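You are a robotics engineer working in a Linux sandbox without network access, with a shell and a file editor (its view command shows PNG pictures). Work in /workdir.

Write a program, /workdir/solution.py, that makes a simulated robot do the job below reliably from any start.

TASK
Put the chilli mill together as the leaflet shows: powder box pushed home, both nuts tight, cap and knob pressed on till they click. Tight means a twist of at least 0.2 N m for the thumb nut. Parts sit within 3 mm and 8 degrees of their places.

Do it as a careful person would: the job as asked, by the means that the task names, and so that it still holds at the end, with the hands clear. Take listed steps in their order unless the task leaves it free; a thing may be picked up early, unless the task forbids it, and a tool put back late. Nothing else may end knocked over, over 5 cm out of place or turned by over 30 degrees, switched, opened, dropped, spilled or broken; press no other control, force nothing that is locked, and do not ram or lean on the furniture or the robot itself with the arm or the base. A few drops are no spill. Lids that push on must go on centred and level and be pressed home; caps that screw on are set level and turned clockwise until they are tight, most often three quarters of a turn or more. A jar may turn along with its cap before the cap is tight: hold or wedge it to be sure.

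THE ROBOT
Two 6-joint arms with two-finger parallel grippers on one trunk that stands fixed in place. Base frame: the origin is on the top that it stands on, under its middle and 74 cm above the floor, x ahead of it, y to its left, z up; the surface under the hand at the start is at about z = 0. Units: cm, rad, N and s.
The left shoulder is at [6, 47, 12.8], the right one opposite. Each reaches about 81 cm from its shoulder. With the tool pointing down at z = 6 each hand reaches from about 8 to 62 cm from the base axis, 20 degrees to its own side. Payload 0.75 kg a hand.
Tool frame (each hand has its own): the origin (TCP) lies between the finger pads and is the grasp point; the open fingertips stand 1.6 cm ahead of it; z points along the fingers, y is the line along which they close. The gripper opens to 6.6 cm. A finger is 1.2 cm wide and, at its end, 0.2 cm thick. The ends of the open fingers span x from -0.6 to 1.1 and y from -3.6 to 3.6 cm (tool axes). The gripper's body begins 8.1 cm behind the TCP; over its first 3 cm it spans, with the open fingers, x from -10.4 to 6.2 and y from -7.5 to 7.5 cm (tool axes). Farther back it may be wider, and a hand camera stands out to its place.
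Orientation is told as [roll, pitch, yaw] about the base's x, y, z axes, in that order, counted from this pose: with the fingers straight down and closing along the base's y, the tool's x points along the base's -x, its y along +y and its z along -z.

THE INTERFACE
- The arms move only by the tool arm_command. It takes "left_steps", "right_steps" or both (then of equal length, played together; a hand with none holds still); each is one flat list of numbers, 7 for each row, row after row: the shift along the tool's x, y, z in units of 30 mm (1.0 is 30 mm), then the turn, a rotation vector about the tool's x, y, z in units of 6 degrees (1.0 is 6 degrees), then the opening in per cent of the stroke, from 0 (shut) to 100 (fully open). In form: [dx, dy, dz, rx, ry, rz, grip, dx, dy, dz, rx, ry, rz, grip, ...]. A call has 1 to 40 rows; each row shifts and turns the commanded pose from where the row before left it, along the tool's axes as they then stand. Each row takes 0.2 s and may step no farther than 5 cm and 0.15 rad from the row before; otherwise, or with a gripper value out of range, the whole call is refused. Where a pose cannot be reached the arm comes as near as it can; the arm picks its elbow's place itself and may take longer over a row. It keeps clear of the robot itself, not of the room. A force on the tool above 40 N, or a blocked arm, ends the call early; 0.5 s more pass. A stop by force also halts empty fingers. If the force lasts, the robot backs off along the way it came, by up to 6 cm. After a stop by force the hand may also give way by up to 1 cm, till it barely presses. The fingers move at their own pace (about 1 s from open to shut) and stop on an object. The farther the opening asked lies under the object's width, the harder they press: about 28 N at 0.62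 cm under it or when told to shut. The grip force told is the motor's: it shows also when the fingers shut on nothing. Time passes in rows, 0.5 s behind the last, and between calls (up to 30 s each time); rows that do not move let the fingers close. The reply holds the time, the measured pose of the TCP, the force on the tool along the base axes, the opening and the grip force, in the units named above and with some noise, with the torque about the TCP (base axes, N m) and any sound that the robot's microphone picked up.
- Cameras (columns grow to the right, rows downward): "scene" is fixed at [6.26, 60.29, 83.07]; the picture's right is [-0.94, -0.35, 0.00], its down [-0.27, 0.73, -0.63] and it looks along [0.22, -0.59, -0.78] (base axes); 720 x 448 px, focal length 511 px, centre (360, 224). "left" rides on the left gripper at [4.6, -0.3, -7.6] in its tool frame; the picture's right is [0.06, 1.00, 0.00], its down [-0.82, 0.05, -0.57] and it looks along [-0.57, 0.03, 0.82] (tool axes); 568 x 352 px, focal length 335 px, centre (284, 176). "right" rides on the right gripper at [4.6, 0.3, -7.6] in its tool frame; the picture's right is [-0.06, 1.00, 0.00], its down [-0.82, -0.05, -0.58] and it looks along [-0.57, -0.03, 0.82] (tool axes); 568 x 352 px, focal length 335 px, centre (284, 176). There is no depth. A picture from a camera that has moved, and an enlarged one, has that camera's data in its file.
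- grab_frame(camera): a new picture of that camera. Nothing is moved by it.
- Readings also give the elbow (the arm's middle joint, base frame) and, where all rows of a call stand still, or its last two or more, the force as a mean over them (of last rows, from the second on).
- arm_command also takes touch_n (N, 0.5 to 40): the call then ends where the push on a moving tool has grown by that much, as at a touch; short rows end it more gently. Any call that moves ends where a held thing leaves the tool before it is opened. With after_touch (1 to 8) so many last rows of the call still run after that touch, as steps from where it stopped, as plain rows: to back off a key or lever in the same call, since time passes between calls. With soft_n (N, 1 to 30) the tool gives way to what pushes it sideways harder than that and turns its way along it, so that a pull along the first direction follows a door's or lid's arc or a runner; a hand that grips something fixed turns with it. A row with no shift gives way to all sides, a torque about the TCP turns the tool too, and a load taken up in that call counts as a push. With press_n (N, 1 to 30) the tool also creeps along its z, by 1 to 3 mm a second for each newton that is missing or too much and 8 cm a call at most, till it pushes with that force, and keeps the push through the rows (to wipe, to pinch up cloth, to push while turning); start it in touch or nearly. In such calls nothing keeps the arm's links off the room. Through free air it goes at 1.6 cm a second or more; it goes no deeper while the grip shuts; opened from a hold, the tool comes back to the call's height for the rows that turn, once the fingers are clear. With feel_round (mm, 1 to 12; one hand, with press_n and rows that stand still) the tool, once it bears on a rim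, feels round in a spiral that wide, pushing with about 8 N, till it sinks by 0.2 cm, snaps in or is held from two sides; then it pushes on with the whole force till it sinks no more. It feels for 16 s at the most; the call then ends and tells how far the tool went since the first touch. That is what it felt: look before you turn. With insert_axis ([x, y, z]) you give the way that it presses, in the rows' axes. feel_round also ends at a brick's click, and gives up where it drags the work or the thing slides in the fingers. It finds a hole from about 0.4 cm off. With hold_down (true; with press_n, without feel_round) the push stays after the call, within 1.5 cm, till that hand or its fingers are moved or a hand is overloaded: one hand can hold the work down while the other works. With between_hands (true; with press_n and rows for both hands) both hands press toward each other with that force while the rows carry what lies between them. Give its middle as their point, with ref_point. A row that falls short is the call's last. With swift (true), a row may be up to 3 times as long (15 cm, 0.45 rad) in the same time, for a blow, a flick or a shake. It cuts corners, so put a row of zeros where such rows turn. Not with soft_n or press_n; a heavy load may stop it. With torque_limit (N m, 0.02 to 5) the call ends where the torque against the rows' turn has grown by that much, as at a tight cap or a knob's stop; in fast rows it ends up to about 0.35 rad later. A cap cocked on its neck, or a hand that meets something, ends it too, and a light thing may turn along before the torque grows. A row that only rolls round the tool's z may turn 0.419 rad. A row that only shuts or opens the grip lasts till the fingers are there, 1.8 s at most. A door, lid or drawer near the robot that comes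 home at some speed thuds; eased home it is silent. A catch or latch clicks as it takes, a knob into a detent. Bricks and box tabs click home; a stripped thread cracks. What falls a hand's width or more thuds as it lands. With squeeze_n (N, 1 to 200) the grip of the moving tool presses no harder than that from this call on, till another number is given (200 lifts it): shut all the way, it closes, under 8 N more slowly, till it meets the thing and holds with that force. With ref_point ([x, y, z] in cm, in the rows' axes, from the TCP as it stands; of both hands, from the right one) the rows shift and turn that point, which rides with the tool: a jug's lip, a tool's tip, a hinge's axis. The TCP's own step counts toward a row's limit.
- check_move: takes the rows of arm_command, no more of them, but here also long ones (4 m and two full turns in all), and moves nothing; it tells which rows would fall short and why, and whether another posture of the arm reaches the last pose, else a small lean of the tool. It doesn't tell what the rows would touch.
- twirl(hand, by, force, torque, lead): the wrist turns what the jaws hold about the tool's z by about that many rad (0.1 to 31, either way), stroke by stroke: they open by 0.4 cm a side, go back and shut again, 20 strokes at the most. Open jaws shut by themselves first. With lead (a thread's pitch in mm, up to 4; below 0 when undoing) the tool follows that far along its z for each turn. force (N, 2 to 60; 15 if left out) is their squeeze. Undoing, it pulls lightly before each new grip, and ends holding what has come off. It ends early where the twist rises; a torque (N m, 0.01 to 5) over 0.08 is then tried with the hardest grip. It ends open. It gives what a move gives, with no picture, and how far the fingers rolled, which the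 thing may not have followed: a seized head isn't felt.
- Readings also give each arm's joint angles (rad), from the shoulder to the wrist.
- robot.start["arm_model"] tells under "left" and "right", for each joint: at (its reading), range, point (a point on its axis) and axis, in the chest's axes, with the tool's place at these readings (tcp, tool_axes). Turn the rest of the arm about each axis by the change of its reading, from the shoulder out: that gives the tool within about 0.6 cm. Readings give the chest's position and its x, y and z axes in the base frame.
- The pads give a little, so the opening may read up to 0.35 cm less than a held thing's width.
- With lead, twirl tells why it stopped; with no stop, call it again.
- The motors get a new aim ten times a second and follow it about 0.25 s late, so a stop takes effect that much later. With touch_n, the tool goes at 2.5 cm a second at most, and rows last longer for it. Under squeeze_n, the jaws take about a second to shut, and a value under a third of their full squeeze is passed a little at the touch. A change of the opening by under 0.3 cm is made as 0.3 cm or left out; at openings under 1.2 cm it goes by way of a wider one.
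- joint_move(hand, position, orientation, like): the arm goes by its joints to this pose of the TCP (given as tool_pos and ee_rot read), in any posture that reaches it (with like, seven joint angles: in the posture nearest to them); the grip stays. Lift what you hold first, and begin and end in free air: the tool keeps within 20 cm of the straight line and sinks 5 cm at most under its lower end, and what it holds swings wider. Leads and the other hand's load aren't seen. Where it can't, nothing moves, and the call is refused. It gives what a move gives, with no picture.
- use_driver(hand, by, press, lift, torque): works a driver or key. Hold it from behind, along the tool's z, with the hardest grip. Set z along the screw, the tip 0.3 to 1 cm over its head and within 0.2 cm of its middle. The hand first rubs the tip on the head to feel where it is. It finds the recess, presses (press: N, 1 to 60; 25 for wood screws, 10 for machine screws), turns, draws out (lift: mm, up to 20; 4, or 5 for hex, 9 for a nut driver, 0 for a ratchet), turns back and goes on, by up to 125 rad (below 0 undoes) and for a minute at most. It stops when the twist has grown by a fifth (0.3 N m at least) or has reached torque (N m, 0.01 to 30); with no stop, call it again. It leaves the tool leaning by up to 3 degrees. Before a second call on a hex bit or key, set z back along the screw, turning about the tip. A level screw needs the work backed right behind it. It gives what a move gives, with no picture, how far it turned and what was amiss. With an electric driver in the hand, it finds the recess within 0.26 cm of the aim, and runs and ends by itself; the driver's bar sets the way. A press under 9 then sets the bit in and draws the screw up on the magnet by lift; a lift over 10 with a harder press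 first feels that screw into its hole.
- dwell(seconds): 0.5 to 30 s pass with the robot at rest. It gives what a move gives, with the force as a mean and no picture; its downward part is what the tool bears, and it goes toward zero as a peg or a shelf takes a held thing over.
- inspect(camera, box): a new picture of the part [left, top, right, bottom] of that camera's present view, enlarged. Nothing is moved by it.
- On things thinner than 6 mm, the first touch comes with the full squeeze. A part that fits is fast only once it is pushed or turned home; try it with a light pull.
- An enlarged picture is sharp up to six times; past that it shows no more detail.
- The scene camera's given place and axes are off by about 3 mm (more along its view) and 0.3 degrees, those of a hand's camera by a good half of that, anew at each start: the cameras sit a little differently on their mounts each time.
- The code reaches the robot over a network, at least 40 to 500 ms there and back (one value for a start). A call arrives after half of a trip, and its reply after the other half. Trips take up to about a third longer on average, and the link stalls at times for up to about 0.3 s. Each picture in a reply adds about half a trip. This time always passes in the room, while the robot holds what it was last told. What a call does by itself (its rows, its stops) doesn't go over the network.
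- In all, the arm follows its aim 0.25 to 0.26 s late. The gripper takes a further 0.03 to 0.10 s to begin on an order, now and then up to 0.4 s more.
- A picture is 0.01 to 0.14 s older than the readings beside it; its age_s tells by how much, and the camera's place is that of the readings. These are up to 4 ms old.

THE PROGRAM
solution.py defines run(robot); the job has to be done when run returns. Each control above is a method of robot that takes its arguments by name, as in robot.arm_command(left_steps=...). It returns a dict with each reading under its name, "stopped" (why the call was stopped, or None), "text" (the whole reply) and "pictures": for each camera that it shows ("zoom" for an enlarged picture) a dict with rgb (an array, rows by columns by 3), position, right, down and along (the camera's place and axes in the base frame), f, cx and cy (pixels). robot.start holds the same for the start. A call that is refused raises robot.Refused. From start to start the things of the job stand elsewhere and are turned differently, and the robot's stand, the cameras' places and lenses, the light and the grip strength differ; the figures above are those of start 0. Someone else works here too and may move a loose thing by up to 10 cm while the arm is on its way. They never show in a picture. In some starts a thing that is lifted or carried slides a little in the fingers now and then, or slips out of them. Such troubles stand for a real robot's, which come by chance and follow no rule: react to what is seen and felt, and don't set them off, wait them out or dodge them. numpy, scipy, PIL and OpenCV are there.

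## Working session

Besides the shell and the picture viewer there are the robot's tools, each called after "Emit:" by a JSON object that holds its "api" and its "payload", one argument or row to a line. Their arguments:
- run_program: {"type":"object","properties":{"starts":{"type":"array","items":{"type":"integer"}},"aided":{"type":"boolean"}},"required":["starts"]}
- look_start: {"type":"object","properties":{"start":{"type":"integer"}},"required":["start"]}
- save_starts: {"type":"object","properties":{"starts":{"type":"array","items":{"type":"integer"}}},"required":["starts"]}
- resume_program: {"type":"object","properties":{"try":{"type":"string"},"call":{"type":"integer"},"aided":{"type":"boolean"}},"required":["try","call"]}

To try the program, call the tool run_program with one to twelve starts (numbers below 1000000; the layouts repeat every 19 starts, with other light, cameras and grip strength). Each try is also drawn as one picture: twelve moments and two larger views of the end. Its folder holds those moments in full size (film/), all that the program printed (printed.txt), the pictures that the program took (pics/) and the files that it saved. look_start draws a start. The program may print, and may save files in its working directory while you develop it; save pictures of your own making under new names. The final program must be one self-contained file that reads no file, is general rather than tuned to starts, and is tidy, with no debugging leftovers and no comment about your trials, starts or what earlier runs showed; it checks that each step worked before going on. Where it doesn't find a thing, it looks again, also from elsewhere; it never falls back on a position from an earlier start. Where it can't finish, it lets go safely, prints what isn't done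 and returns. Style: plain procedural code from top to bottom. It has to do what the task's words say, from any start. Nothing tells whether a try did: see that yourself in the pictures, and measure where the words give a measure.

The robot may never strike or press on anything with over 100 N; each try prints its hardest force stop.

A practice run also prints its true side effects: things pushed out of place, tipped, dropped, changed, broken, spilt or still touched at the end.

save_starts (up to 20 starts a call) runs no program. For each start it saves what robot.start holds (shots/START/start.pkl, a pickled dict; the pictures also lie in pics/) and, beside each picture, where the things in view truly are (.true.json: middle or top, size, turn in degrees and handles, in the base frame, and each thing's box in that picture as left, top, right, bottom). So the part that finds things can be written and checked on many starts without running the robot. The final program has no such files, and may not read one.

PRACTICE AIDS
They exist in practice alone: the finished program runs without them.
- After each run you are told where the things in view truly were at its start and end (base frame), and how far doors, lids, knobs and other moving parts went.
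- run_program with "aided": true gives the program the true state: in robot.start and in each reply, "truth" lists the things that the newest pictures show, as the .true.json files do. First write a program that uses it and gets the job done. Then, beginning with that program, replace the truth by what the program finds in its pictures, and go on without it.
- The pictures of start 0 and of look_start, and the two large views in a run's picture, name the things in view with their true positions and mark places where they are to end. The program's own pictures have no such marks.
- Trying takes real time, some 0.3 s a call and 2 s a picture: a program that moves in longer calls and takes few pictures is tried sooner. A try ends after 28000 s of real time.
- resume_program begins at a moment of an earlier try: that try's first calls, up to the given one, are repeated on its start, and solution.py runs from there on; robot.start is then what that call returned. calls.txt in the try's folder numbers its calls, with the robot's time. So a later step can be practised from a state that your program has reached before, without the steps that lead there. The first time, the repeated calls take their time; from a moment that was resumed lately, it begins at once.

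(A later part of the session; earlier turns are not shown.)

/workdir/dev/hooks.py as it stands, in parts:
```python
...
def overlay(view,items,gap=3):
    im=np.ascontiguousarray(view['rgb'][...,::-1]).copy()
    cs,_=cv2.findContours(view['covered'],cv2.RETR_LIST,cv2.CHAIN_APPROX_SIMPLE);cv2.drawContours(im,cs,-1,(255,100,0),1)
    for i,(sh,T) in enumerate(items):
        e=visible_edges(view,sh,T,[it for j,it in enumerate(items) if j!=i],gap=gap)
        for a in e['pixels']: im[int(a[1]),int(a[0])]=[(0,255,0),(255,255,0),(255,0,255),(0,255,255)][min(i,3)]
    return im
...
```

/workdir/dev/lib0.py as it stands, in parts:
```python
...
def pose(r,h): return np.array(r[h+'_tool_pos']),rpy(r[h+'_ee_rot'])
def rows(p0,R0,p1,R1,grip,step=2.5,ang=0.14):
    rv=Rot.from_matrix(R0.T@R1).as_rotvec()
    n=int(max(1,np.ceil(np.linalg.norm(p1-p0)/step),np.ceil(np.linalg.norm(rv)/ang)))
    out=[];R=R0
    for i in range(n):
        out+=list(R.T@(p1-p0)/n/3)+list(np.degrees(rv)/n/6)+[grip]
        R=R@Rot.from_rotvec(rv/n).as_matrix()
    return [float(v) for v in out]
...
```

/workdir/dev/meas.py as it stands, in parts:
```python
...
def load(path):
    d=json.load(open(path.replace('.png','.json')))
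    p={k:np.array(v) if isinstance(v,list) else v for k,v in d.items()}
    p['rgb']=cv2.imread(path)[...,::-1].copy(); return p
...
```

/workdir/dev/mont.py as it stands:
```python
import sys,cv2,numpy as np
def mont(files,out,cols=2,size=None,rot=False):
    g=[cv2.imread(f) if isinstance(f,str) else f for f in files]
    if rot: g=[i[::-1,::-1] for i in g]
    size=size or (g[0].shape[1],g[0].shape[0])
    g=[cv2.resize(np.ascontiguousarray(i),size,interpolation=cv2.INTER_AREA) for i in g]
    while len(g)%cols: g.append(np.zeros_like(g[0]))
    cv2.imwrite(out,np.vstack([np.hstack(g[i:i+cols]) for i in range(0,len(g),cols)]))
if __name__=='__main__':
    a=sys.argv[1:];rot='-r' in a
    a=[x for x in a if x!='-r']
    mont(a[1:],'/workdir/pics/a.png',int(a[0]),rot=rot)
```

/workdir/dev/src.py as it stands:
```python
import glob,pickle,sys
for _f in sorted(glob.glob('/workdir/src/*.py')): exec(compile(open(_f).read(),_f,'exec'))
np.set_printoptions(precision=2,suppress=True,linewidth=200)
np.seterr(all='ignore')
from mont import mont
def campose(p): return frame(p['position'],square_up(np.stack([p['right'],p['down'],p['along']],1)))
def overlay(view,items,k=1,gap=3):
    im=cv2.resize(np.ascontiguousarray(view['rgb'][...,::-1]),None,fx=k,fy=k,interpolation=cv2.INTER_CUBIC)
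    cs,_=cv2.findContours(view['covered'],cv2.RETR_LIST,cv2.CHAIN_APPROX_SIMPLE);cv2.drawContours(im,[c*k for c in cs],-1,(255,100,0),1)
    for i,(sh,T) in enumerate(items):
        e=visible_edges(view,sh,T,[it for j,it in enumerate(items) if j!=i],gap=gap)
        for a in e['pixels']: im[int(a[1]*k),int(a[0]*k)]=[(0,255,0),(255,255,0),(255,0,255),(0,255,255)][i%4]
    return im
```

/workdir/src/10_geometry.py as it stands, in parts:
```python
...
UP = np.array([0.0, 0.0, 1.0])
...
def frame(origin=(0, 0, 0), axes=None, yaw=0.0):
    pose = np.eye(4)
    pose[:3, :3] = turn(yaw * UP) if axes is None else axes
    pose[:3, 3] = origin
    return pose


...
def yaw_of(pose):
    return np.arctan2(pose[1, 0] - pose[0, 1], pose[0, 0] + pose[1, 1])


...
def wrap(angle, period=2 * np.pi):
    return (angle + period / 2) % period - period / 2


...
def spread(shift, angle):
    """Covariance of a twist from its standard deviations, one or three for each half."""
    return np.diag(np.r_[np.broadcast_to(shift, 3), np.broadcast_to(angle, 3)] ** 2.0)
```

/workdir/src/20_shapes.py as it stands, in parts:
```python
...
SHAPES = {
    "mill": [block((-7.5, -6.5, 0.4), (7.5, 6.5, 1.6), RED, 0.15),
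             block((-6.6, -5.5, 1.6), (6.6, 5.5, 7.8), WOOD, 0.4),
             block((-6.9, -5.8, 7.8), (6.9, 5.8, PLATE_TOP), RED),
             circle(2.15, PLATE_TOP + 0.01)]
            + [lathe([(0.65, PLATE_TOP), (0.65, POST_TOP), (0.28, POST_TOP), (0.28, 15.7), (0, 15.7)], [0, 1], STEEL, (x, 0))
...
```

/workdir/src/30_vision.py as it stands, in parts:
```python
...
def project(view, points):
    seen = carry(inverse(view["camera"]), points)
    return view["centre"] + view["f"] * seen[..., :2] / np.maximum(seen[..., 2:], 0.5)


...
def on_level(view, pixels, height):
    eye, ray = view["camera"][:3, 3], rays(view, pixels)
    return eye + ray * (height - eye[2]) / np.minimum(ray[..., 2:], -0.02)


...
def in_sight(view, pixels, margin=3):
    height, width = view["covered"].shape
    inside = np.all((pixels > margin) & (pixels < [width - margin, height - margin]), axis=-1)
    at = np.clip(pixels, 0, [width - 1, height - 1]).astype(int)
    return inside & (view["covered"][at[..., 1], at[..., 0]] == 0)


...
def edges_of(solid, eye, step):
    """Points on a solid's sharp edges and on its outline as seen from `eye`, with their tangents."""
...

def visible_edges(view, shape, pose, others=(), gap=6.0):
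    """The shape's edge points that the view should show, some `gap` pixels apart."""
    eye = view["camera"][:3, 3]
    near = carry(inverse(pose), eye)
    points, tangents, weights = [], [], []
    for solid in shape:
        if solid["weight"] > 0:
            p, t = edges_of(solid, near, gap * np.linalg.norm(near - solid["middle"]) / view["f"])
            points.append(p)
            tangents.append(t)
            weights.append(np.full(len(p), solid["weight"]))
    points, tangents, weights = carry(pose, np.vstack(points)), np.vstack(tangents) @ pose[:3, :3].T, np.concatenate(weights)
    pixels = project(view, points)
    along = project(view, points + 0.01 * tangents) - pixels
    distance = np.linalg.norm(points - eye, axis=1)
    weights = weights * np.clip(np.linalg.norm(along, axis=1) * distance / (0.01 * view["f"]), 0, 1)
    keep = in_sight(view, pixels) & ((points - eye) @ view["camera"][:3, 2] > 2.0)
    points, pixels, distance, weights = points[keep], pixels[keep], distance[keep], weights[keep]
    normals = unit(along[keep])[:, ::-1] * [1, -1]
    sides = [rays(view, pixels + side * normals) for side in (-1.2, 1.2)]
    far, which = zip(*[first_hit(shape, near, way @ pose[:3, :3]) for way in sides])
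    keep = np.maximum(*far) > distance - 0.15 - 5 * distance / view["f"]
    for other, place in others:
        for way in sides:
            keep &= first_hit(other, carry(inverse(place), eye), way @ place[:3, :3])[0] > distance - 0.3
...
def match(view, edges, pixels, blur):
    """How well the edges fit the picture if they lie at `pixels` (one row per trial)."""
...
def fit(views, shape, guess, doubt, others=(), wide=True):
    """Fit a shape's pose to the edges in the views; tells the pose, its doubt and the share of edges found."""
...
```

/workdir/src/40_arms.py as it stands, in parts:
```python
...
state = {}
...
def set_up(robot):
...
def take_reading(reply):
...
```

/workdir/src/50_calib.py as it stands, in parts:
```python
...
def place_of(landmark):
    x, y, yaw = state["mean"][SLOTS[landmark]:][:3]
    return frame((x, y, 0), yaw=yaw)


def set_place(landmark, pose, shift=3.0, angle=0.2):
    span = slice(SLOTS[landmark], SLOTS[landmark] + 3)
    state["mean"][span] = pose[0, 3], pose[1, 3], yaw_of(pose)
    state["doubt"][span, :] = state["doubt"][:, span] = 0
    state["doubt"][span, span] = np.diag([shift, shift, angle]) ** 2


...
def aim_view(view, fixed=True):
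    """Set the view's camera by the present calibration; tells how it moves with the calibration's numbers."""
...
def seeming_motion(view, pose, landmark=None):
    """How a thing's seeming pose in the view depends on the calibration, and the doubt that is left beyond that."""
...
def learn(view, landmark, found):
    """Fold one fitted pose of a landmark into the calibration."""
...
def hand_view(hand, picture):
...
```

Emit:
{"api": "run_program", "payload": {
  "starts": [19,21,26,29,30,32,34],
  "aided": true
}}

```text
start 19: the program ran to its end; ended at 23 s after 20 calls; force stops 0; side effects: none; picture: runs/012_start19/film.png
truly, at the start (base frame, cm): chilli mill middle [30.4, 2.6, 7.9], turned 81.0 degrees; powder box middle [30.0, 23.4, 2.4], turned -91.0 degrees; burr spindle middle [44.1, 20.7, 7.5], turned -91.0 degrees; ring burr middle [29.3, 35.4, 1.5], turned -91.0 degrees; brass hopper middle [41.7, 33.8, 2.8], turned -91.0 degrees; red bridge bar middle [45.1, -20.5, 1.6], turned -89.0 degrees; white spacer middle [29.3, -28.8, 1.4], turned -89.0 degrees; black crank middle [39.5, -37.9, 2.1], turned 162.0 degrees; thumb nut middle [29.0, -15.8, 1.1], turned -89.0 degrees; thumb nut middle [29.1, -22.3, 1.1], turned -89.0 degrees; domed cap middle [29.4, -34.8, 1.4], turned -89.0 degrees; wooden crank knob middle [38.9, -33.6, 2.2], turned -89.0 degrees; burr tray middle [36.2, 30.8, 1.2], turned -91.0 degrees; crank tray middle [36.7, -25.6, 0.7], turned -89.0 degrees; leaflet middle [62.7, 1.4, 13.3], turned -90.0 degrees
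truly, at the end (base frame, cm): chilli mill middle [30.4, 2.6, 7.9], turned 81.0 degrees; powder box middle [30.0, 23.4, 2.4], turned -91.0 degrees; burr spindle middle [44.1, 20.7, 7.5], turned -91.0 degrees; ring burr middle [29.3, 35.4, 1.5], turned -91.0 degrees; brass hopper middle [41.7, 33.8, 2.8], turned -91.0 degrees; red bridge bar middle [45.1, -20.5, 1.6], turned -89.0 degrees; white spacer middle [29.3, -28.8, 1.4], turned -89.0 degrees; black crank middle [39.5, -37.9, 2.1], turned 162.0 degrees; thumb nut middle [29.0, -15.8, 1.1], turned -89.0 degrees; thumb nut middle [29.1, -22.3, 1.1], turned -89.0 degrees; domed cap middle [29.4, -34.8, 1.4], turned -89.0 degrees; wooden crank knob middle [38.9, -33.6, 2.2], turned -89.0 degrees; crank tray middle [36.7, -25.6, 0.7], turned -89.0 degrees; burr tray middle [36.2, 30.8, 1.2], turned -91.0 degrees; top lunch tin middle [20.5, -68.5, 2.3], turned -90.0 degrees
/workdir/runs/012_start19 True

start 21: the program ran to its end; ended at 23 s after 20 calls; force stops 0; side effects: none; picture: runs/012_start21/film.png
truly, at the start (base frame, cm): chilli mill middle [36.9, -2.2, 7.9], turned 131.0 degrees; powder box middle [29.9, 20.3, 2.4], turned -87.0 degrees; burr spindle middle [44.1, 18.4, 7.5], turned -87.0 degrees; ring burr middle [28.5, 32.3, 1.5], turned -87.0 degrees; brass hopper middle [41.1, 31.3, 2.8], turned -87.0 degrees; red bridge bar middle [45.0, -28.0, 1.6], turned -89.0 degrees; white spacer middle [29.1, -36.2, 1.4], turned -89.0 degrees; black crank middle [51.7, -30.4, 2.4], turned -52.0 degrees; thumb nut middle [29.0, -29.7, 1.1], turned -89.0 degrees; domed cap middle [29.2, -42.2, 1.4], turned -89.0 degrees; wooden crank knob middle [38.7, -41.1, 2.2],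 turned -89.0 degrees; crank tray middle [36.6, -33.1, 0.7], turned -89.0 degrees; burr tray middle [35.7, 28.1, 1.2], turned -87.0 degrees; leaflet middle [63.2, -1.3, 13.3], turned -91.0 degrees
truly, at the end (base frame, cm): chilli mill middle [36.9, -2.2, 7.9], turned 131.0 degrees; powder box middle [29.9, 20.3, 2.4], turned -87.0 degrees; burr spindle middle [44.1, 18.4, 7.5], turned -87.0 degrees; ring burr middle [28.5, 32.3, 1.5], turned -87.0 degrees; brass hopper middle [41.1, 31.3, 2.8], turned -87.0 degrees; red bridge bar middle [45.0, -28.0, 1.6], turned -89.0 degrees; white spacer middle [29.1, -36.2, 1.4], turned -89.0 degrees; black crank middle [51.7, -30.4, 2.4], turned -52.0 degrees; thumb nut middle [28.9, -23.2, 1.1], turned -89.0 degrees; thumb nut middle [29.0, -29.7, 1.1], turned -89.0 degrees; domed cap middle [29.2, -42.2, 1.4], turned -89.0 degrees; wooden crank knob middle [38.7, -41.1, 2.2], turned -89.0 degrees; crank tray middle [36.6, -33.1, 0.7], turned -89.0 degrees; burr tray middle [35.7, 28.1, 1.2], turned -87.0 degrees
/workdir/runs/012_start21 True

start 26: the program ran to its end; ended at 26 s after 20 calls; force stops 0; side effects: none; picture: runs/012_start26/film.png
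truly, at the start (base frame, cm): chilli mill middle [36.8, -6.8, 7.9], turned -92.0 degrees; powder box middle [31.2, 12.2, 2.4], turned -90.0 degrees; burr spindle middle [45.3, 9.9, 7.5], turned -90.0 degrees; ring burr middle [30.2, 24.2, 1.5], turned -90.0 degrees; brass hopper middle [42.7, 22.8, 2.8], turned -90.0 degrees; red bridge bar middle [45.0, -31.0, 1.6], turned -90.0 degrees; white spacer middle [29.0, -39.0, 1.4], turned -90.0 degrees; black crank middle [48.3, -46.5, 2.5], turned 1.0 degrees; thumb nut middle [29.0, -26.0, 1.1], turned -90.0 degrees; thumb nut middle [29.0, -32.5, 1.1], turned -90.0 degrees; domed cap middle [29.0, -45.0, 1.4], turned -90.0 degrees; wooden crank knob middle [38.5, -44.0, 2.2], turned -90.0 degrees; crank tray middle [36.5, -36.0, 0.7], turned -90.0 degrees; burr tray middle [37.2, 19.8, 1.2], turned -90.0 degrees
truly, at the end (base frame, cm): chilli mill middle [36.8, -6.8, 7.9], turned -92.0 degrees; powder box middle [31.2, 12.2, 2.4], turned -90.0 degrees; burr spindle middle [45.3, 9.9, 7.5], turned -90.0 degrees; ring burr middle [30.2, 24.2, 1.5], turned -90.0 degrees; brass hopper middle [42.7, 22.8, 2.8], turned -90.0 degrees; red bridge bar middle [45.0, -31.0, 1.6], turned -90.0 degrees; white spacer middle [29.0, -39.0, 1.4], turned -90.0 degrees; black crank middle [48.3, -46.5, 2.5], turned 1.0 degrees; thumb nut middle [29.0, -26.0, 1.1], turned -90.0 degrees; thumb nut middle [29.0, -32.5, 1.1], turned -90.0 degrees; domed cap middle [29.0, -45.0, 1.4], turned -90.0 degrees; wooden crank knob middle [38.5, -44.0, 2.2], turned -90.0 degrees; crank tray middle [36.5, -36.0, 0.7], turned -90.0 degrees; burr tray middle [37.2, 19.8, 1.2], turned -90.0 degrees
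/workdir/runs/012_start26 True

start 29: the program ran to its end; ended at 21 s after 20 calls; force stops 0; side effects: none; picture: runs/012_start29/film.png
truly, at the start (base frame, cm): chilli mill middle [31.2, 9.6, 7.9], turned -27.0 degrees; powder box middle [24.2, 30.3, 2.4], turned -93.0 degrees; burr spindle middle [38.2, 26.9, 7.5], turned -93.0 degrees; ring burr middle [24.1, 42.3, 1.5], turned -93.0 degrees; brass hopper middle [36.5, 40.0, 2.8], turned -93.0 degrees; red bridge bar middle [40.0, -16.0, 1.6], turned -90.0 degrees; white spacer middle [24.0, -24.0, 1.4], turned -90.0 degrees; black crank middle [40.4, -34.4, 1.8], turned 171.0 degrees; thumb nut middle [24.0, -11.0, 1.1], turned -90.0 degrees; thumb nut middle [24.0, -17.5, 1.1], turned -90.0 degrees; domed cap middle [24.0, -30.0, 1.4], turned -90.0 degrees; wooden crank knob middle [33.5, -29.0, 2.2], turned -90.0 degrees; crank tray middle [31.5, -21.0, 0.7], turned -90.0 degrees; leaflet middle [58.6, 8.0, 13.3], turned -91.0 degrees; burr tray middle [30.8, 37.4, 1.2], turned -93.0 degrees
truly, at the end (base frame, cm): chilli mill middle [31.2, 9.6, 7.9], turned -27.0 degrees; powder box middle [24.2, 30.3, 2.4], turned -93.0 degrees; burr spindle middle [38.2, 26.9, 7.5], turned -93.0 degrees; ring burr middle [24.1, 42.3, 1.5], turned -93.0 degrees; brass hopper middle [36.5, 40.0, 2.8], turned -93.0 degrees; red bridge bar middle [40.0, -16.0, 1.6], turned -90.0 degrees; white spacer middle [24.0, -24.0, 1.4], turned -90.0 degrees; black crank middle [40.4, -34.4, 1.8], turned 171.0 degrees; thumb nut middle [24.0, -11.0, 1.1], turned -90.0 degrees; thumb nut middle [24.0, -17.5, 1.1], turned -90.0 degrees; domed cap middle [24.0, -30.0, 1.4], turned -90.0 degrees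; wooden crank knob middle [33.5, -29.0, 2.2], turned -90.0 degrees; burr tray middle [30.8, 37.4, 1.2], turned -93.0 degrees; crank tray middle [31.5, -21.0, 0.7], turned -90.0 degrees; top lunch tin middle [15.5, -63.5, 2.3], turned -90.0 degrees
/workdir/runs/012_start29 True

start 30: the program ran to its end; ended at 24 s after 20 calls; force stops 0; side effects: none; picture: runs/012_start30/film.png
truly, at the start (base frame, cm): chilli mill middle [26.5, -4.8, 7.9], turned -58.0 degrees; powder box middle [25.0, 15.2, 2.4], turned -89.0 degrees; burr spindle middle [39.2, 13.0, 7.5], turned -89.0 degrees; ring burr middle [23.8, 27.1, 1.5], turned -89.0 degrees; brass hopper middle [36.4, 25.9, 2.8], turned -89.0 degrees; red bridge bar middle [40.0, -31.0, 1.6], turned -90.0 degrees; white spacer middle [24.0, -39.0, 1.4], turned -90.0 degrees; black crank middle [42.6, -44.0, 1.8], turned -71.0 degrees; thumb nut middle [24.0, -26.0, 1.1], turned -90.0 degrees; thumb nut middle [24.0, -32.5, 1.1], turned -90.0 degrees; domed cap middle [24.0, -45.0, 1.4], turned -90.0 degrees; wooden crank knob middle [33.5, -44.0, 2.2], turned -90.0 degrees; crank tray middle [31.5, -36.0, 0.7], turned -90.0 degrees; burr tray middle [30.9, 22.8, 1.2], turned -89.0 degrees; leaflet middle [58.5, -6.1, 13.3], turned -89.0 degrees
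truly, at the end (base frame, cm): chilli mill middle [26.5, -4.8, 7.9], turned -58.0 degrees; powder box middle [25.0, 15.2, 2.4], turned -89.0 degrees; burr spindle middle [39.2, 13.0, 7.5], turned -89.0 degrees; ring burr middle [23.8, 27.1, 1.5], turned -89.0 degrees; brass hopper middle [36.4, 25.9, 2.8], turned -89.0 degrees; red bridge bar middle [40.0, -31.0, 1.6], turned -90.0 degrees; white spacer middle [24.0, -39.0, 1.4], turned -90.0 degrees; black crank middle [42.6, -44.0, 1.8], turned -71.0 degrees; thumb nut middle [24.0, -26.0, 1.1], turned -90.0 degrees; thumb nut middle [24.0, -32.5, 1.1], turned -90.0 degrees; domed cap middle [24.0, -45.0, 1.4], turned -90.0 degrees; wooden crank knob middle [33.5, -44.0, 2.2], turned -90.0 degrees; crank tray middle [31.5, -36.0, 0.7], turned -90.0 degrees; burr tray middle [30.9, 22.8, 1.2], turned -89.0 degrees
/workdir/runs/012_start30 True

start 32: the program ran to its end; ended at 22 s after 20 calls; force stops 0; side effects: none; picture: runs/012_start32/film.png
truly, at the start (base frame, cm): chilli mill middle [37.4, 8.2, 7.9], turned 79.0 degrees; powder box middle [25.0, 27.8, 2.4], turned -93.0 degrees; burr spindle middle [39.0, 24.6, 7.5], turned -93.0 degrees; ring burr middle [24.8, 39.8, 1.5], turned -93.0 degrees; brass hopper middle [37.2, 37.7, 2.8], turned -93.0 degrees; red bridge bar middle [39.7, -14.6, 1.6], turned -87.0 degrees; white spacer middle [24.1, -23.4, 1.4], turned -87.0 degrees; black crank middle [31.2, -18.4, 2.4], turned 72.0 degrees; thumb nut middle [23.4, -10.4, 1.1], turned -87.0 degrees; thumb nut middle [23.8, -16.9, 1.1], turned -87.0 degrees; domed cap middle [24.4, -29.4, 1.4], turned -87.0 degrees; wooden crank knob middle [33.8, -27.9, 2.2], turned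 -87.0 degrees; crank tray middle [31.4, -20.1, 0.7], turned -87.0 degrees; burr tray middle [31.5, 35.0, 1.2], turned -93.0 degrees; leaflet middle [57.8, 7.6, 13.3], turned -90.0 degrees
truly, at the end (base frame, cm): chilli mill middle [37.4, 8.2, 7.9], turned 79.0 degrees; powder box middle [25.0, 27.8, 2.4], turned -93.0 degrees; burr spindle middle [39.0, 24.6, 7.5], turned -93.0 degrees; ring burr middle [24.8, 39.8, 1.5], turned -93.0 degrees; brass hopper middle [37.2, 37.7, 2.8], turned -93.0 degrees; red bridge bar middle [39.7, -14.6, 1.6], turned -87.0 degrees; white spacer middle [24.1, -23.4, 1.4], turned -87.0 degrees; black crank middle [31.2, -18.4, 2.4], turned 72.0 degrees; thumb nut middle [23.4, -10.4, 1.1], turned -87.0 degrees; thumb nut middle [23.8, -16.9, 1.1], turned -87.0 degrees; domed cap middle [24.4, -29.4, 1.4], turned -87.0 degrees; wooden crank knob middle [33.8, -27.9, 2.2], turned -87.0 degrees; burr tray middle [31.5, 35.0, 1.2], turned -93.0 degrees; crank tray middle [31.4, -20.1, 0.7], turned -87.0 degrees; top lunch tin middle [15.5, -63.5, 2.3], turned -90.0 degrees
/workdir/runs/012_start32 True

start 34: the program ran to its end; ended at 23 s after 20 calls; force stops 0; side effects: none; picture: runs/012_start34/film.png
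truly, at the start (base frame, cm): chilli mill middle [38.7, -2.6, 7.9], turned 141.0 degrees; powder box middle [30.1, 20.6, 2.4], turned -91.0 degrees; burr spindle middle [44.1, 17.9, 7.5], turned -91.0 degrees; ring burr middle [29.3, 32.6, 1.5], turned -91.0 degrees; brass hopper middle [41.8, 31.0, 2.8], turned -91.0 degrees; red bridge bar middle [45.0, -26.0, 1.6], turned -90.0 degrees; white spacer middle [29.0, -34.0, 1.4], turned -90.0 degrees; black crank middle [30.9, -44.8, 1.8], turned 1.0 degrees; thumb nut middle [29.0, -21.0, 1.1], turned -90.0 degrees; thumb nut middle [29.0, -27.5, 1.1], turned -90.0 degrees; domed cap middle [29.0, -40.0, 1.4], turned -90.0 degrees; wooden crank knob middle [38.5, -39.0, 2.2], turned -90.0 degrees; burr tray middle [36.2, 28.0, 1.2], turned -91.0 degrees; crank tray middle [36.5, -31.0, 0.7], turned -90.0 degrees; leaflet middle [62.4, -4.0, 13.3], turned -89.0 degrees
truly, at the end (base frame, cm): chilli mill middle [38.7, -2.6, 7.9], turned 141.0 degrees; powder box middle [30.1, 20.6, 2.4], turned -91.0 degrees; burr spindle middle [44.1, 17.9, 7.5], turned -91.0 degrees; ring burr middle [29.3, 32.6, 1.5], turned -91.0 degrees; brass hopper middle [41.8, 31.0, 2.8], turned -91.0 degrees; red bridge bar middle [45.0, -26.0, 1.6], turned -90.0 degrees; white spacer middle [29.0, -34.0, 1.4], turned -90.0 degrees; black crank middle [30.9, -44.8, 1.8], turned 1.0 degrees; thumb nut middle [29.0, -21.0, 1.1], turned -90.0 degrees; thumb nut middle [29.0, -27.5, 1.1], turned -90.0 degrees; domed cap middle [29.0, -40.0, 1.4], turned -90.0 degrees; wooden crank knob middle [38.5, -39.0, 2.2], turned -90.0 degrees; crank tray middle [36.5, -31.0, 0.7], turned -90.0 degrees; burr tray middle [36.2, 28.0, 1.2], turned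 -91.0 degrees
/workdir/runs/012_start34 True
```

```bash
cd /workdir; ls runs | tail -7; cat runs/012_start19/printed.txt | head -3
```

```text
012_start19
012_start21
012_start26
012_start29
012_start30
012_start32
012_start34
/workdir/runs/012_start19 True
```

```bash
cd /workdir/dev && cat > v1.py <<'EOF'
from src import *
ims=[]
for s,idx in ((26,(2,3,4,5,8,9)),(32,(3,4,8,9,10,7))):
    st,log,T=pickle.load(open(f'/workdir/runs/012_start{s}/log.pkl','rb'))
    ims+=[log[i][3]['rgb'][...,::-1] for i in idx]
mont(ims,'/workdir/pics/a.png',3,rot=True)
EOF
python3 v1.py
```

```text
(no output)
```

View /workdir/pics/a.png

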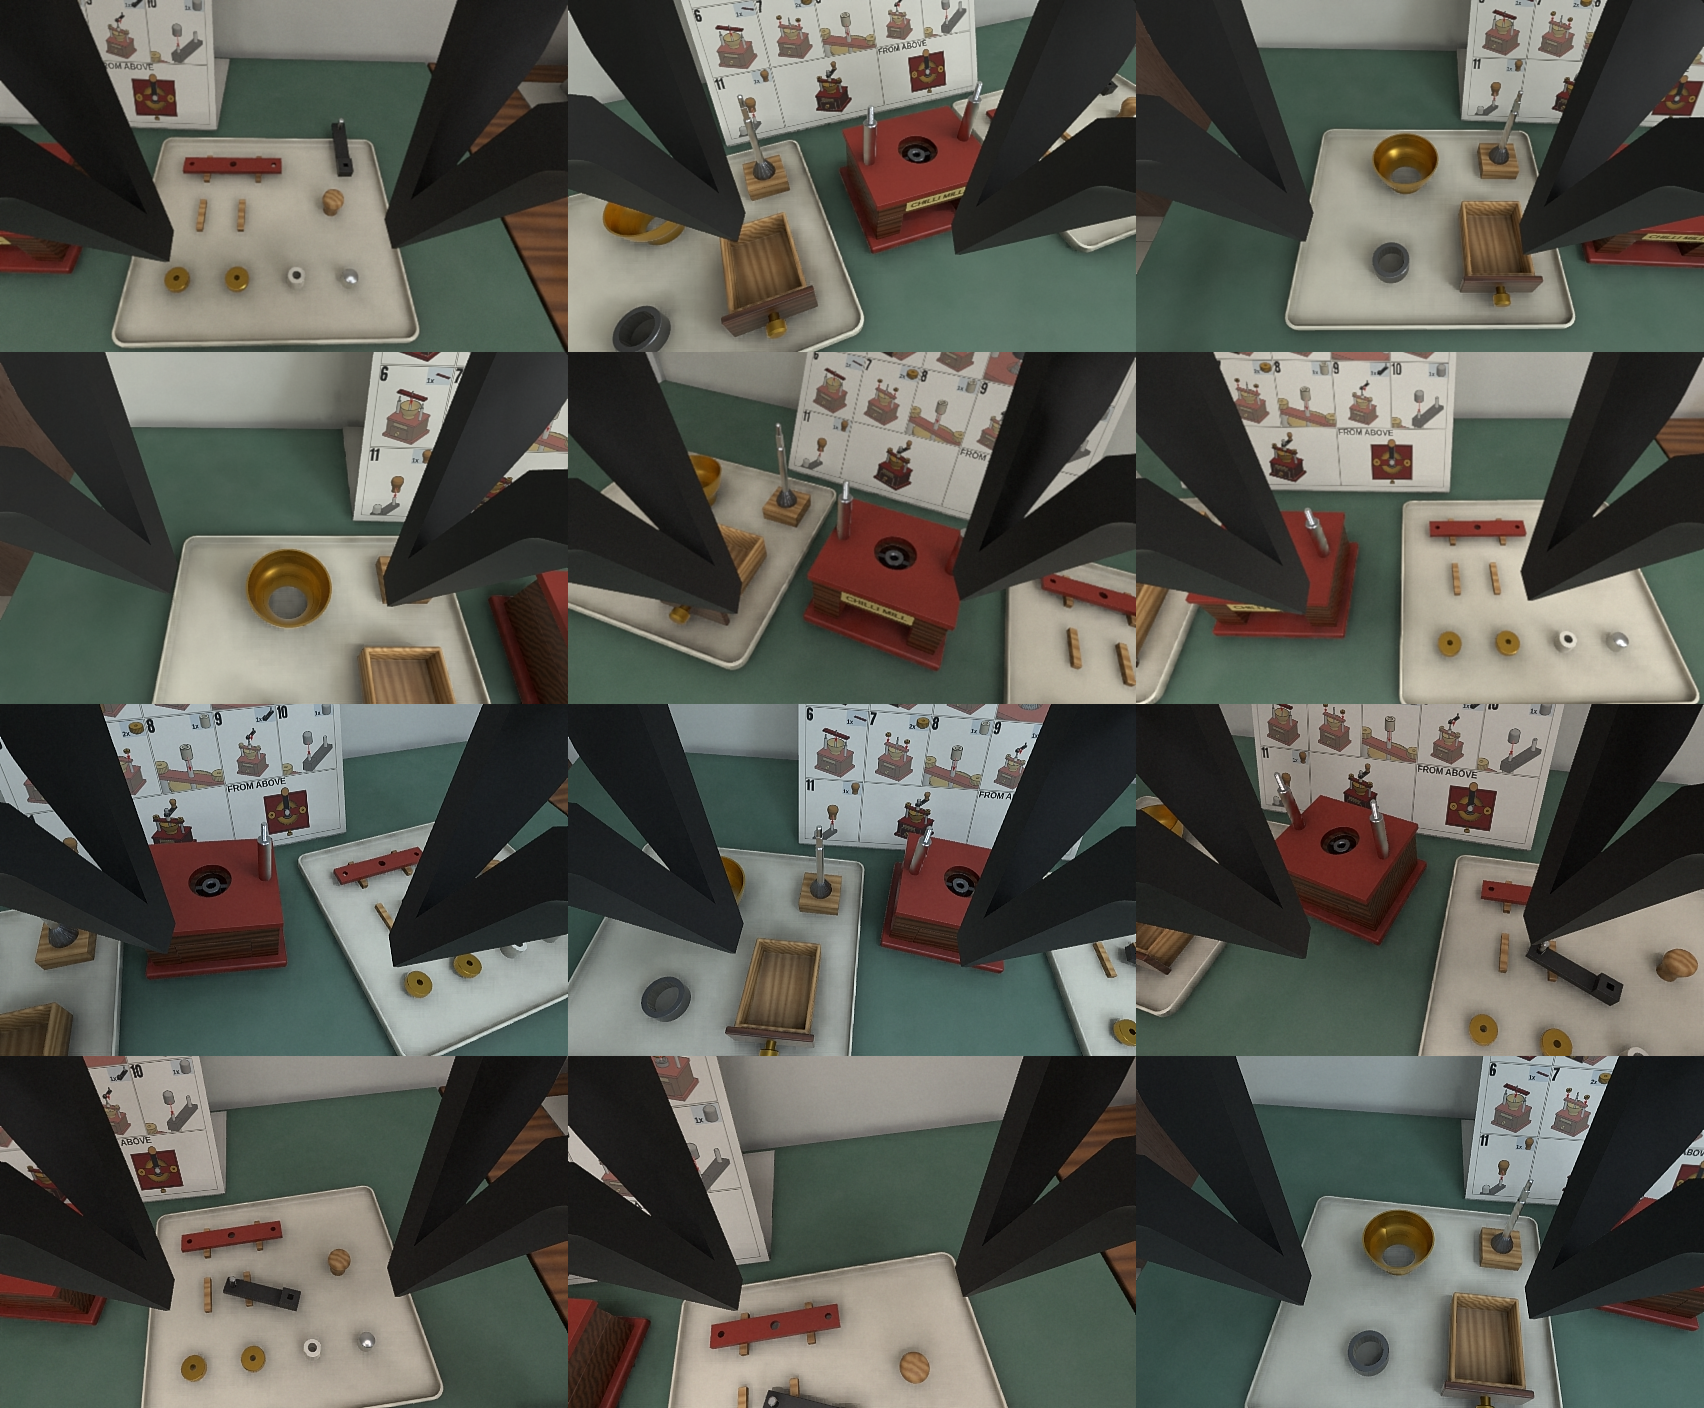

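```bash
cd /workdir && python3 - <<'EOF'
s=open('src/30_vision.py').read()
s=s.replace('''def visible_edges(view, shape, pose, others=(), gap=6.0):''','''def visible_edges(view, shape, pose, others=(), gap=6.0, framed=True):''')
s=s.replace('''keep = in_sight(view, pixels) & ((points - eye) @ view["camera"][:3, 2] > 2.0)''','''keep = (in_sight(view, pixels) | (not framed)) & ((points - eye) @ view["camera"][:3, 2] > 2.0)''')
s+='''def scan(view, shape, level, yaws, allowed, count=4):
    """The likeliest poses of an upright shape that stands at `level` anywhere in the view where it is allowed."""
    middle = np.mean([solid["middle"] for solid in shape], axis=0)[2]
    size = np.ptp(np.vstack([edges_of(solid, 30 * np.ones(3), 1.0)[0] for solid in shape])[:, :2], axis=0).min()
    across = size * view["f"] / (view["camera"][2, 3] - level - middle)
    blur = 8 if across > 75 else 4 if across > 26 else 2
    height, width = view["covered"].shape
    pixels = np.mgrid[4:width:blur, 4:height:blur].reshape(2, -1).T.astype(float)
    spots = on_level(view, pixels, level + middle) - middle * UP
    keep = allowed(spots) & (in_sight(view, pixels) | (across > 75))
    spots, cells = spots[keep], (pixels[keep] // 120) @ [1, 10]
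    trials = []
    for cell in np.unique(cells):
        here = spots[cells == cell]
        centre = np.median(here, axis=0)
        for yaw in yaws:
            edges = visible_edges(view, shape, frame(centre, yaw=yaw), gap=blur + 2.0, framed=False)
            edges = {key: value[::len(edges["points"]) // 90 + 1] for key, value in edges.items()}
            score = match(view, edges, project(view, edges["points"] + (here - centre)[:, None]), blur)
            trials += [(score[index], here[index], yaw) for index in np.argsort(-score)[:30]]
    poses = []
    for _, spot, yaw in sorted(trials, key=lambda trial: -trial[0]):
        if all(np.linalg.norm(spot - pose[:3, 3]) > size / 2 or abs(wrap(yaw - yaw_of(pose))) > 0.6 for pose in poses):
            poses.append(frame(spot, yaw=yaw))
            if len(poses) == count:
                break
    return poses


def likeness(view, shape, pose, others=()):
    edges = visible_edges(view, shape, pose, others, gap=3.0, framed=False)
    return match(view, edges, edges["pixels"][None], 2)[0] if len(edges["points"]) else 0.0


'''
open('src/30_vision.py','w').write(s)
EOF
cd dev; cat > s1.py <<'EOF'
from src import *
import time
NAMES={'mill':'chilli mill','box':'powder box','spindle':'burr spindle','ring':'ring burr','hopper':'brass hopper','bar':'red bridge bar','nut':'thumb nut','spacer':'white spacer','crank':'black crank','cap':'domed cap','knob':'wooden crank knob','stand':'burr spindle'}
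def load(s):
    st,log,T=pickle.load(open(f'/workdir/runs/012_start{s}/log.pkl','rb'))
    class R: start=st
    set_up(R);V=[]
    for h,tag,r,p in log:
        take_reading(r);V.append(hand_view(h,p))
    return V,T
def calib(V,T):
    t=T['chilli mill'];set_place('mill',frame(t['centre'],yaw=np.radians(t['yaw'])),.1,.01)
    for v in (V[3],V[8]):
        G=place_of('mill');rows,noise=seeming_motion(v,G,'mill')
        f=fit([v],SHAPES['mill'],G,rows@state['doubt']@rows.T+2*noise);learn(v,'mill',f)
    for v in V: aim_view(v)
inside=lambda p:(p[:,0]>10)&(p[:,0]<56)&(abs(p[:,1])<56)&((p[:,0]<47)|(abs(p[:,1])>15))
if __name__=='__main__':
  for s in (19,21,26,29,30,32,34):
    V,T=load(s)
    for i in (3,8):
        t0=time.time();v=V[i];out=[]
        for p in scan(v,SHAPES['mill'],0,np.arange(18)*np.pi/18,inside,3):
            f=fit([v],SHAPES['mill'],p,spread((1,1,1),(.04,.04,.1)))
            out.append('%.2f/%.2f %s %d'%(likeness(v,SHAPES['mill'],f['pose']),f['share'],(f['pose'][:2,3]-T['chilli mill']['centre'][:2]).round(0),wrap(np.degrees(yaw_of(f['pose']))-T['chilli mill']['yaw'],180)))
        print(s,i,out,'%.1f'%(time.time()-t0))
EOF
python3 s1.py
```

```text
19 3 ['1.07/0.72 [-1. -1.] 0', '0.73/0.44 [-3.  0.] -89', '0.74/0.43 [-3.  0.] -89'] 1.8
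19 8 ['0.91/0.71 [1. 0.] 1', '0.56/0.37 [-0. -1.] -88', '0.56/0.38 [-0. -1.] -88'] 1.9
21 3 ['1.15/0.73 [2. 0.] -1', '0.63/0.40 [1. 0.] 88', '0.44/0.43 [-2. 21.] 50'] 1.9
21 8 ['1.12/0.77 [-1. -1.] 0', '0.17/0.25 [-2. -1.] 63', '0.15/0.21 [-5. -3.] -36'] 2.0
26 3 ['0.89/0.72 [1. 1.] 3', '0.26/0.36 [1. 1.] 69', '0.47/0.41 [3. 2.] -87'] 2.0
26 8 ['0.92/0.76 [-2. -0.] -2', '0.40/0.31 [-0.  1.] 87', '0.41/0.33 [-10.  15.] 0'] 2.0
29 3 ['1.04/0.66 [-1.  1.] 0', '0.47/0.47 [-2.  1.] -89', '0.27/0.38 [ 14. -11.] -66'] 2.0
29 8 ['0.58/0.72 [2. 0.] -1', '0.42/0.32 [ 4. -0.] 85', '0.34/0.36 [  1. -21.] 24'] 1.9
30 3 ['0.93/0.75 [-2.  1.] 3', '0.47/0.33 [-3.  1.] -86', '0.32/0.57 [ 1. 20.] 62'] 1.9
30 8 ['0.94/0.68 [-1. -1.] 0', '0.27/0.31 [19. -5.] -31', '0.41/0.41 [-2. -2.] -88'] 1.9
32 3 ['0.91/0.81 [1. 1.] 0', '0.51/0.44 [2. 0.] -89', '0.52/0.45 [3. 0.] -89'] 2.0
32 8 ['0.90/0.67 [ 2. -0.] 2', '0.52/0.37 [ 2. -1.] -84', '0.56/0.34 [ 3. -1.] -85'] 1.9
34 3 ['1.15/0.77 [0. 1.] -1', '0.61/0.41 [0. 3.] 87', '0.31/0.40 [-8.  0.] 87'] 1.9
34 8 ['1.16/0.78 [0. 1.] 4', '0.20/0.24 [ 0. -0.] 70', '0.20/0.22 [-2. -0.] -47'] 1.9
```

```bash
cd /workdir/dev; cat > s2.py <<'EOF'
from s1 import *
import sys
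ims=[]
for s in (19,21,26,29,30,32,34):
    V,T=load(s);calib(V,T)
    for tn,cands,names in (('burr tray',(4,7),('tray','box','stand','ring','hopper')),('crank tray',(9,2),('tray','bar','nut','spacer','crank','cap','knob'))):
        v=min([V[i] for i in cands],key=lambda v:abs(v['camera'][1,3]-T[tn]['centre'][1]));items=[]
        for n in names:
            if len(sys.argv)>1 and n not in sys.argv: continue
            t0=time.time();t=T[NAMES.get(n,tn)];out=[];best=None
            yaws={'tray':np.radians([-4,0,4]),'box':np.arange(24)*np.pi/12,'crank':np.arange(36)*np.pi/18,'bar':np.arange(18)*np.pi/18,'stand':np.arange(6)*np.pi/12}.get(n,[0])
            lev={'tray':0,'bar':1.2,'crank':.9}.get(n,.4)
            for p in scan(v,SHAPES[n],lev,yaws,inside,4):
                tl=.15 if n=='crank' else .01
                f=fit([v],SHAPES[n],p,spread((.5,.5,.3),(tl,tl,.1 if len(yaws)>1 else .01)))
                e=np.linalg.norm(f['pose'][:2,3]-t['centre'][:2]);l=likeness(v,SHAPES[n],f['pose'])
                out.append((l,f['share'],e))
                if best is None or l+f['share']>best[0]: best=(l+f['share'],f['pose'])
            items.append((SHAPES[n],best[1]))
            print(s,n,' | '.join('%.2f %.2f e%.1f'%o for o in sorted(out,key=lambda o:-o[0]-o[1])),'  %.1fs'%(time.time()-t0))
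        ims.append(overlay(v,items))
mont(ims[:12],'/workdir/pics/a.png',3,rot=True)
EOF
python3 s2.py | sort -k2,2 -s
```

```text
19 bar 1.23 0.78 e0.4 | 1.19 0.72 e0.4 | 1.19 0.71 e0.3 | 0.63 0.46 e30.3   3.8s
21 bar 1.07 0.71 e0.7 | 1.07 0.70 e0.6 | 1.07 0.57 e0.6 | 0.65 0.43 e3.3   3.5s
26 bar 1.17 0.60 e0.2 | 1.16 0.59 e0.1 | 1.13 0.57 e0.3 | 1.10 0.50 e0.4   3.3s
29 bar 1.22 0.65 e0.5 | 1.22 0.65 e0.5 | 1.22 0.65 e0.5 | 1.22 0.64 e0.5   4.1s
30 bar 1.22 0.62 e0.3 | 1.22 0.60 e0.3 | 1.21 0.60 e0.3 | 0.74 0.34 e2.9   3.6s
32 bar 1.24 0.68 e0.5 | 1.23 0.67 e0.5 | 1.24 0.67 e0.5 | 0.57 0.42 e23.6   4.7s
34 bar 0.98 0.75 e0.3 | 0.98 0.72 e0.4 | 0.96 0.70 e0.4 | 0.65 0.50 e2.6   3.5s
19 box 0.73 0.71 e0.3 | 0.34 0.39 e1.6 | 0.31 0.37 e0.1 | 0.27 0.28 e19.0   1.5s
21 box 0.97 0.63 e0.3 | 0.47 0.39 e2.0 | 0.42 0.31 e10.1 | 0.33 0.25 e11.4   2.6s
26 box 0.81 0.69 e0.2 | 0.38 0.42 e1.8 | 0.35 0.33 e17.1 | 0.28 0.22 e16.4   1.9s
29 box 0.58 0.61 e0.3 | 0.49 0.49 e1.9 | 0.57 0.41 e3.6 | 0.23 0.26 e16.2   1.3s
30 box 0.60 0.81 e0.3 | 0.60 0.60 e3.7 | 0.45 0.59 e1.7 | 0.49 0.34 e16.2   1.6s
32 box 0.84 0.70 e0.3 | 0.45 0.52 e2.8 | 0.51 0.42 e2.1 | 0.39 0.37 e0.4   1.9s
34 box 0.91 0.60 e0.3 | 0.38 0.37 e2.0 | 0.32 0.26 e16.0 | 0.27 0.26 e3.2   1.8s
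19 cap 0.54 0.72 e5.5 | 0.61 0.55 e19.2 | 0.58 0.49 e12.0 | 0.54 0.51 e25.7   0.1s
21 cap 0.60 0.80 e6.3 | 0.55 0.75 e18.7 | 0.58 0.62 e19.8 | 0.57 0.45 e13.3   0.1s
26 cap 0.60 0.55 e12.9 | 0.54 0.59 e18.3 | 0.58 0.43 e19.5 | 0.40 0.55 e15.9   0.1s
29 cap 0.70 0.67 e5.8 | 0.56 0.60 e13.7 | 0.62 0.49 e12.1 | 0.54 0.49 e18.7   0.1s
30 cap 0.55 0.63 e18.3 | 0.55 0.62 e19.6 | 0.65 0.44 e12.4 | 0.58 0.43 e6.0   0.1s
32 cap 0.66 0.77 e5.6 | 0.64 0.46 e12.6 | 0.61 0.43 e18.6 | 0.59 0.43 e11.9   0.2s
34 cap 0.53 0.74 e18.5 | 0.61 0.52 e6.3 | 0.54 0.53 e13.0 | 0.53 0.45 e19.5   0.2s
19 crank 0.66 0.38 e12.9 | 0.64 0.36 e16.9 | 0.63 0.32 e23.6 | 0.53 0.41 e11.0   7.3s
21 crank 0.66 0.53 e4.1 | 0.67 0.44 e6.8 | 0.65 0.40 e10.4 | 0.62 0.40 e7.4   6.8s
26 crank 1.16 0.78 e3.6 | 1.16 0.75 e3.9 | 1.07 0.73 e2.8 | 1.12 0.66 e3.5   6.5s
29 crank 1.40 0.91 e3.4 | 1.39 0.91 e3.1 | 1.40 0.90 e3.8 | 1.25 0.81 e3.6   7.9s
30 crank 0.90 0.53 e3.7 | 0.71 0.49 e3.4 | 0.78 0.40 e8.1 | 0.74 0.34 e18.7   7.1s
32 crank 1.12 0.77 e3.6 | 1.11 0.77 e3.6 | 1.12 0.76 e3.6 | 1.18 0.60 e3.3   8.0s
34 crank 1.13 0.79 e3.5 | 1.13 0.73 e3.6 | 0.66 0.57 e36.7 | 0.70 0.38 e19.7   7.9s
19 hopper 1.35 0.47 e0.2 | 0.26 0.39 e15.4 | 0.22 0.27 e13.6 | 0.20 0.26 e19.0   0.1s
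21 hopper 1.38 0.46 e0.2 | 0.18 0.28 e14.8 | 0.18 0.27 e20.8 | 0.18 0.27 e13.4   0.2s
26 hopper 1.38 0.48 e0.3 | 0.21 0.38 e12.4 | 0.21 0.33 e15.1 | 0.22 0.28 e20.5   0.2s
29 hopper 1.23 0.45 e0.3 | 0.25 0.33 e14.0 | 0.18 0.27 e14.1 | 0.15 0.26 e27.7   0.2s
30 hopper 1.21 0.42 e0.1 | 0.24 0.31 e14.1 | 0.21 0.31 e14.0 | 0.22 0.19 e4.8   0.2s
32 hopper 1.27 0.52 e0.1 | 0.19 0.44 e30.4 | 0.19 0.33 e13.9 | 0.20 0.27 e14.0   0.2s
34 hopper 1.40 0.46 e0.3 | 0.22 0.50 e32.0 | 0.16 0.31 e15.0 | 0.16 0.28 e13.9   0.2s
19 knob 1.82 0.81 e0.4 | 1.53 0.57 e15.0 | 1.43 0.54 e20.3 | 0.82 0.52 e36.4   0.2s
21 knob 1.87 0.98 e0.5 | 1.43 0.42 e15.3 | 1.24 0.22 e20.6 | 0.78 0.47 e17.6   0.2s
26 knob 1.83 0.96 e0.1 | 1.32 0.49 e15.1 | 1.15 0.28 e20.3 | 0.99 0.29 e36.3   0.2s
29 knob 1.71 0.77 e0.3 | 1.65 0.52 e14.7 | 1.16 0.49 e20.0 | 0.73 0.21 e9.5   0.2s
30 knob 1.62 0.76 e0.2 | 1.66 0.55 e15.0 | 1.17 0.35 e20.3 | 0.84 0.51 e33.7   0.2s
32 knob 1.86 0.62 e14.7 | 1.66 0.76 e0.5 | 1.34 0.49 e20.0 | 0.88 0.52 e32.4   0.2s
34 knob 1.82 0.97 e0.2 | 1.43 0.54 e15.0 | 1.35 0.30 e20.3 | 0.83 0.40 e10.7   0.2s
19 nut 1.59 0.84 e6.3 | 1.55 0.85 e0.2 | 0.88 0.55 e16.3 | 0.49 0.61 e17.7   0.2s
21 nut 1.57 0.73 e0.5 | 1.54 0.60 e7.0 | 1.03 0.55 e15.7 | 1.00 0.57 e15.5   0.2s
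26 nut 1.52 0.62 e0.1 | 1.53 0.56 e6.6 | 0.94 0.54 e15.8 | 0.49 0.55 e16.3   0.2s
29 nut 1.67 0.52 e0.2 | 1.53 0.57 e6.3 | 0.95 0.54 e16.0 | 0.50 0.41 e17.8   0.2s
30 nut 1.66 0.65 e0.3 | 1.44 0.57 e6.7 | 0.94 0.56 e15.7 | 0.48 0.43 e18.0   0.2s
32 nut 1.67 0.71 e0.3 | 1.52 0.78 e6.1 | 0.91 0.58 e16.1 | 0.48 0.53 e16.8   0.3s
34 nut 1.56 0.69 e0.2 | 1.54 0.64 e6.8 | 0.95 0.59 e15.9 | 0.48 0.48 e16.7   0.2s
19 ring 1.03 0.70 e0.3 | 0.55 0.37 e16.1 | 0.49 0.32 e16.7 | 0.29 0.31 e12.0   0.2s
21 ring 1.00 0.65 e0.2 | 0.42 0.55 e33.7 | 0.49 0.32 e16.9 | 0.34 0.28 e12.0   0.2s
26 ring 1.13 0.75 e0.3 | 0.42 0.41 e19.6 | 0.46 0.32 e16.5 | 0.27 0.39 e13.0   0.2s
29 ring 1.01 0.69 e0.2 | 0.46 0.43 e16.3 | 0.49 0.35 e13.2 | 0.36 0.36 e20.1   0.2s
30 ring 0.58 0.76 e0.1 | 0.45 0.35 e13.0 | 0.36 0.27 e19.7 | 0.21 0.33 e26.3   0.2s
32 ring 1.08 0.73 e0.2 | 0.51 0.35 e28.0 | 0.44 0.34 e19.4 | 0.42 0.30 e13.2   0.2s
34 ring 0.96 0.67 e0.2 | 0.50 0.33 e16.9 | 0.31 0.23 e19.4 | 0.27 0.26 e12.5   0.2s
19 spacer 0.81 0.56 e0.2 | 0.62 0.45 e6.1 | 0.63 0.42 e20.9 | 0.67 0.27 e12.9   0.3s
21 spacer 0.92 0.66 e0.3 | 0.66 0.47 e16.3 | 0.62 0.43 e7.0 | 0.62 0.41 e13.4   0.2s
26 spacer 0.80 0.52 e0.1 | 0.68 0.38 e13.0 | 0.59 0.46 e17.5 | 0.62 0.40 e6.3   0.2s
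29 spacer 0.94 0.64 e0.2 | 0.67 0.36 e22.9 | 0.60 0.40 e12.9 | 0.55 0.39 e6.1   0.2s
30 spacer 0.86 0.60 e0.2 | 0.57 0.49 e16.5 | 0.56 0.45 e17.6 | 0.52 0.29 e21.2   0.2s
32 spacer 0.89 0.69 e0.3 | 0.65 0.45 e16.1 | 0.63 0.32 e6.2 | 0.56 0.38 e6.4   0.2s
34 spacer 0.91 0.59 e0.1 | 0.66 0.44 e16.3 | 0.63 0.43 e6.4 | 0.56 0.43 e13.0   0.2s
19 stand 0.57 0.58 e14.9 | 0.59 0.56 e20.0 | 0.58 0.34 e10.3 | 0.66 0.22 e14.8   0.4s
21 stand 1.45 0.85 e0.4 | 1.42 0.85 e0.3 | 0.66 0.38 e12.7 | 0.49 0.32 e14.4   0.4s
26 stand 1.27 0.90 e0.2 | 1.23 0.80 e0.2 | 0.66 0.35 e11.8 | 0.61 0.29 e11.6   0.3s
29 stand 1.24 0.85 e0.4 | 1.24 0.83 e0.4 | 0.63 0.36 e12.1 | 0.59 0.31 e14.9   0.3s
30 stand 1.29 0.90 e0.2 | 1.33 0.85 e0.2 | 0.87 0.58 e16.7 | 0.84 0.53 e18.7   0.4s
32 stand 1.28 0.88 e0.3 | 1.30 0.85 e0.3 | 0.60 0.57 e11.9 | 0.70 0.37 e11.9   0.4s
34 stand 1.47 0.89 e0.3 | 1.47 0.87 e0.3 | 0.77 0.42 e12.8 | 0.46 0.31 e9.7   0.4s
19 tray 1.12 0.71 e0.3 | 0.44 0.50 e13.0 | 0.40 0.34 e13.6 | 0.39 0.25 e16.1   0.4s
19 tray 1.23 0.70 e0.3 | 0.55 0.35 e12.7 | 0.36 0.36 e14.6 | 0.35 0.25 e19.2   0.4s
21 tray 1.20 0.69 e0.1 | 0.42 0.47 e12.8 | 0.51 0.31 e13.2 | 0.24 0.22 e16.3   0.4s
21 tray 1.05 0.84 e0.4 | 0.44 0.49 e13.6 | 0.41 0.25 e17.0 | 0.22 0.21 e21.2   0.3s
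26 tray 1.14 0.69 e0.3 | 0.47 0.31 e12.8 | 0.33 0.38 e12.8 | 0.40 0.26 e14.4   0.4s
26 tray 1.12 0.67 e0.1 | 0.54 0.33 e14.2 | 0.36 0.32 e19.5 | 0.31 0.22 e13.9   0.4s
29 tray 0.73 0.94 e0.3 | 0.31 0.32 e12.6 | 0.32 0.28 e16.6 | 0.22 0.15 e22.8   0.3s
29 tray 0.74 0.91 e0.4 | 0.36 0.40 e14.7 | 0.26 0.32 e19.3 | 0.16 0.13 e23.9   0.4s
30 tray 0.72 0.94 e0.2 | 0.33 0.21 e16.4 | 0.25 0.24 e27.8 | 0.23 0.21 e23.3   0.4s
30 tray 0.75 0.95 e0.2 | 0.37 0.35 e12.3 | 0.26 0.29 e19.7 | 0.18 0.22 e21.5   0.4s
32 tray 0.75 0.86 e1.0 | 0.33 0.29 e12.7 | 0.27 0.27 e16.7 | 0.25 0.26 e26.4   0.4s
32 tray 0.81 0.88 e0.5 | 0.33 0.32 e26.5 | 0.34 0.18 e16.5 | 0.10 0.12 e23.4   0.5s
34 tray 1.16 0.70 e0.2 | 0.63 0.44 e11.5 | 0.46 0.55 e12.7 | 0.52 0.38 e13.1   0.4s
34 tray 1.10 0.72 e0.1 | 0.53 0.33 e14.4 | 0.39 0.46 e14.6 | 0.35 0.33 e14.1   0.4s
```

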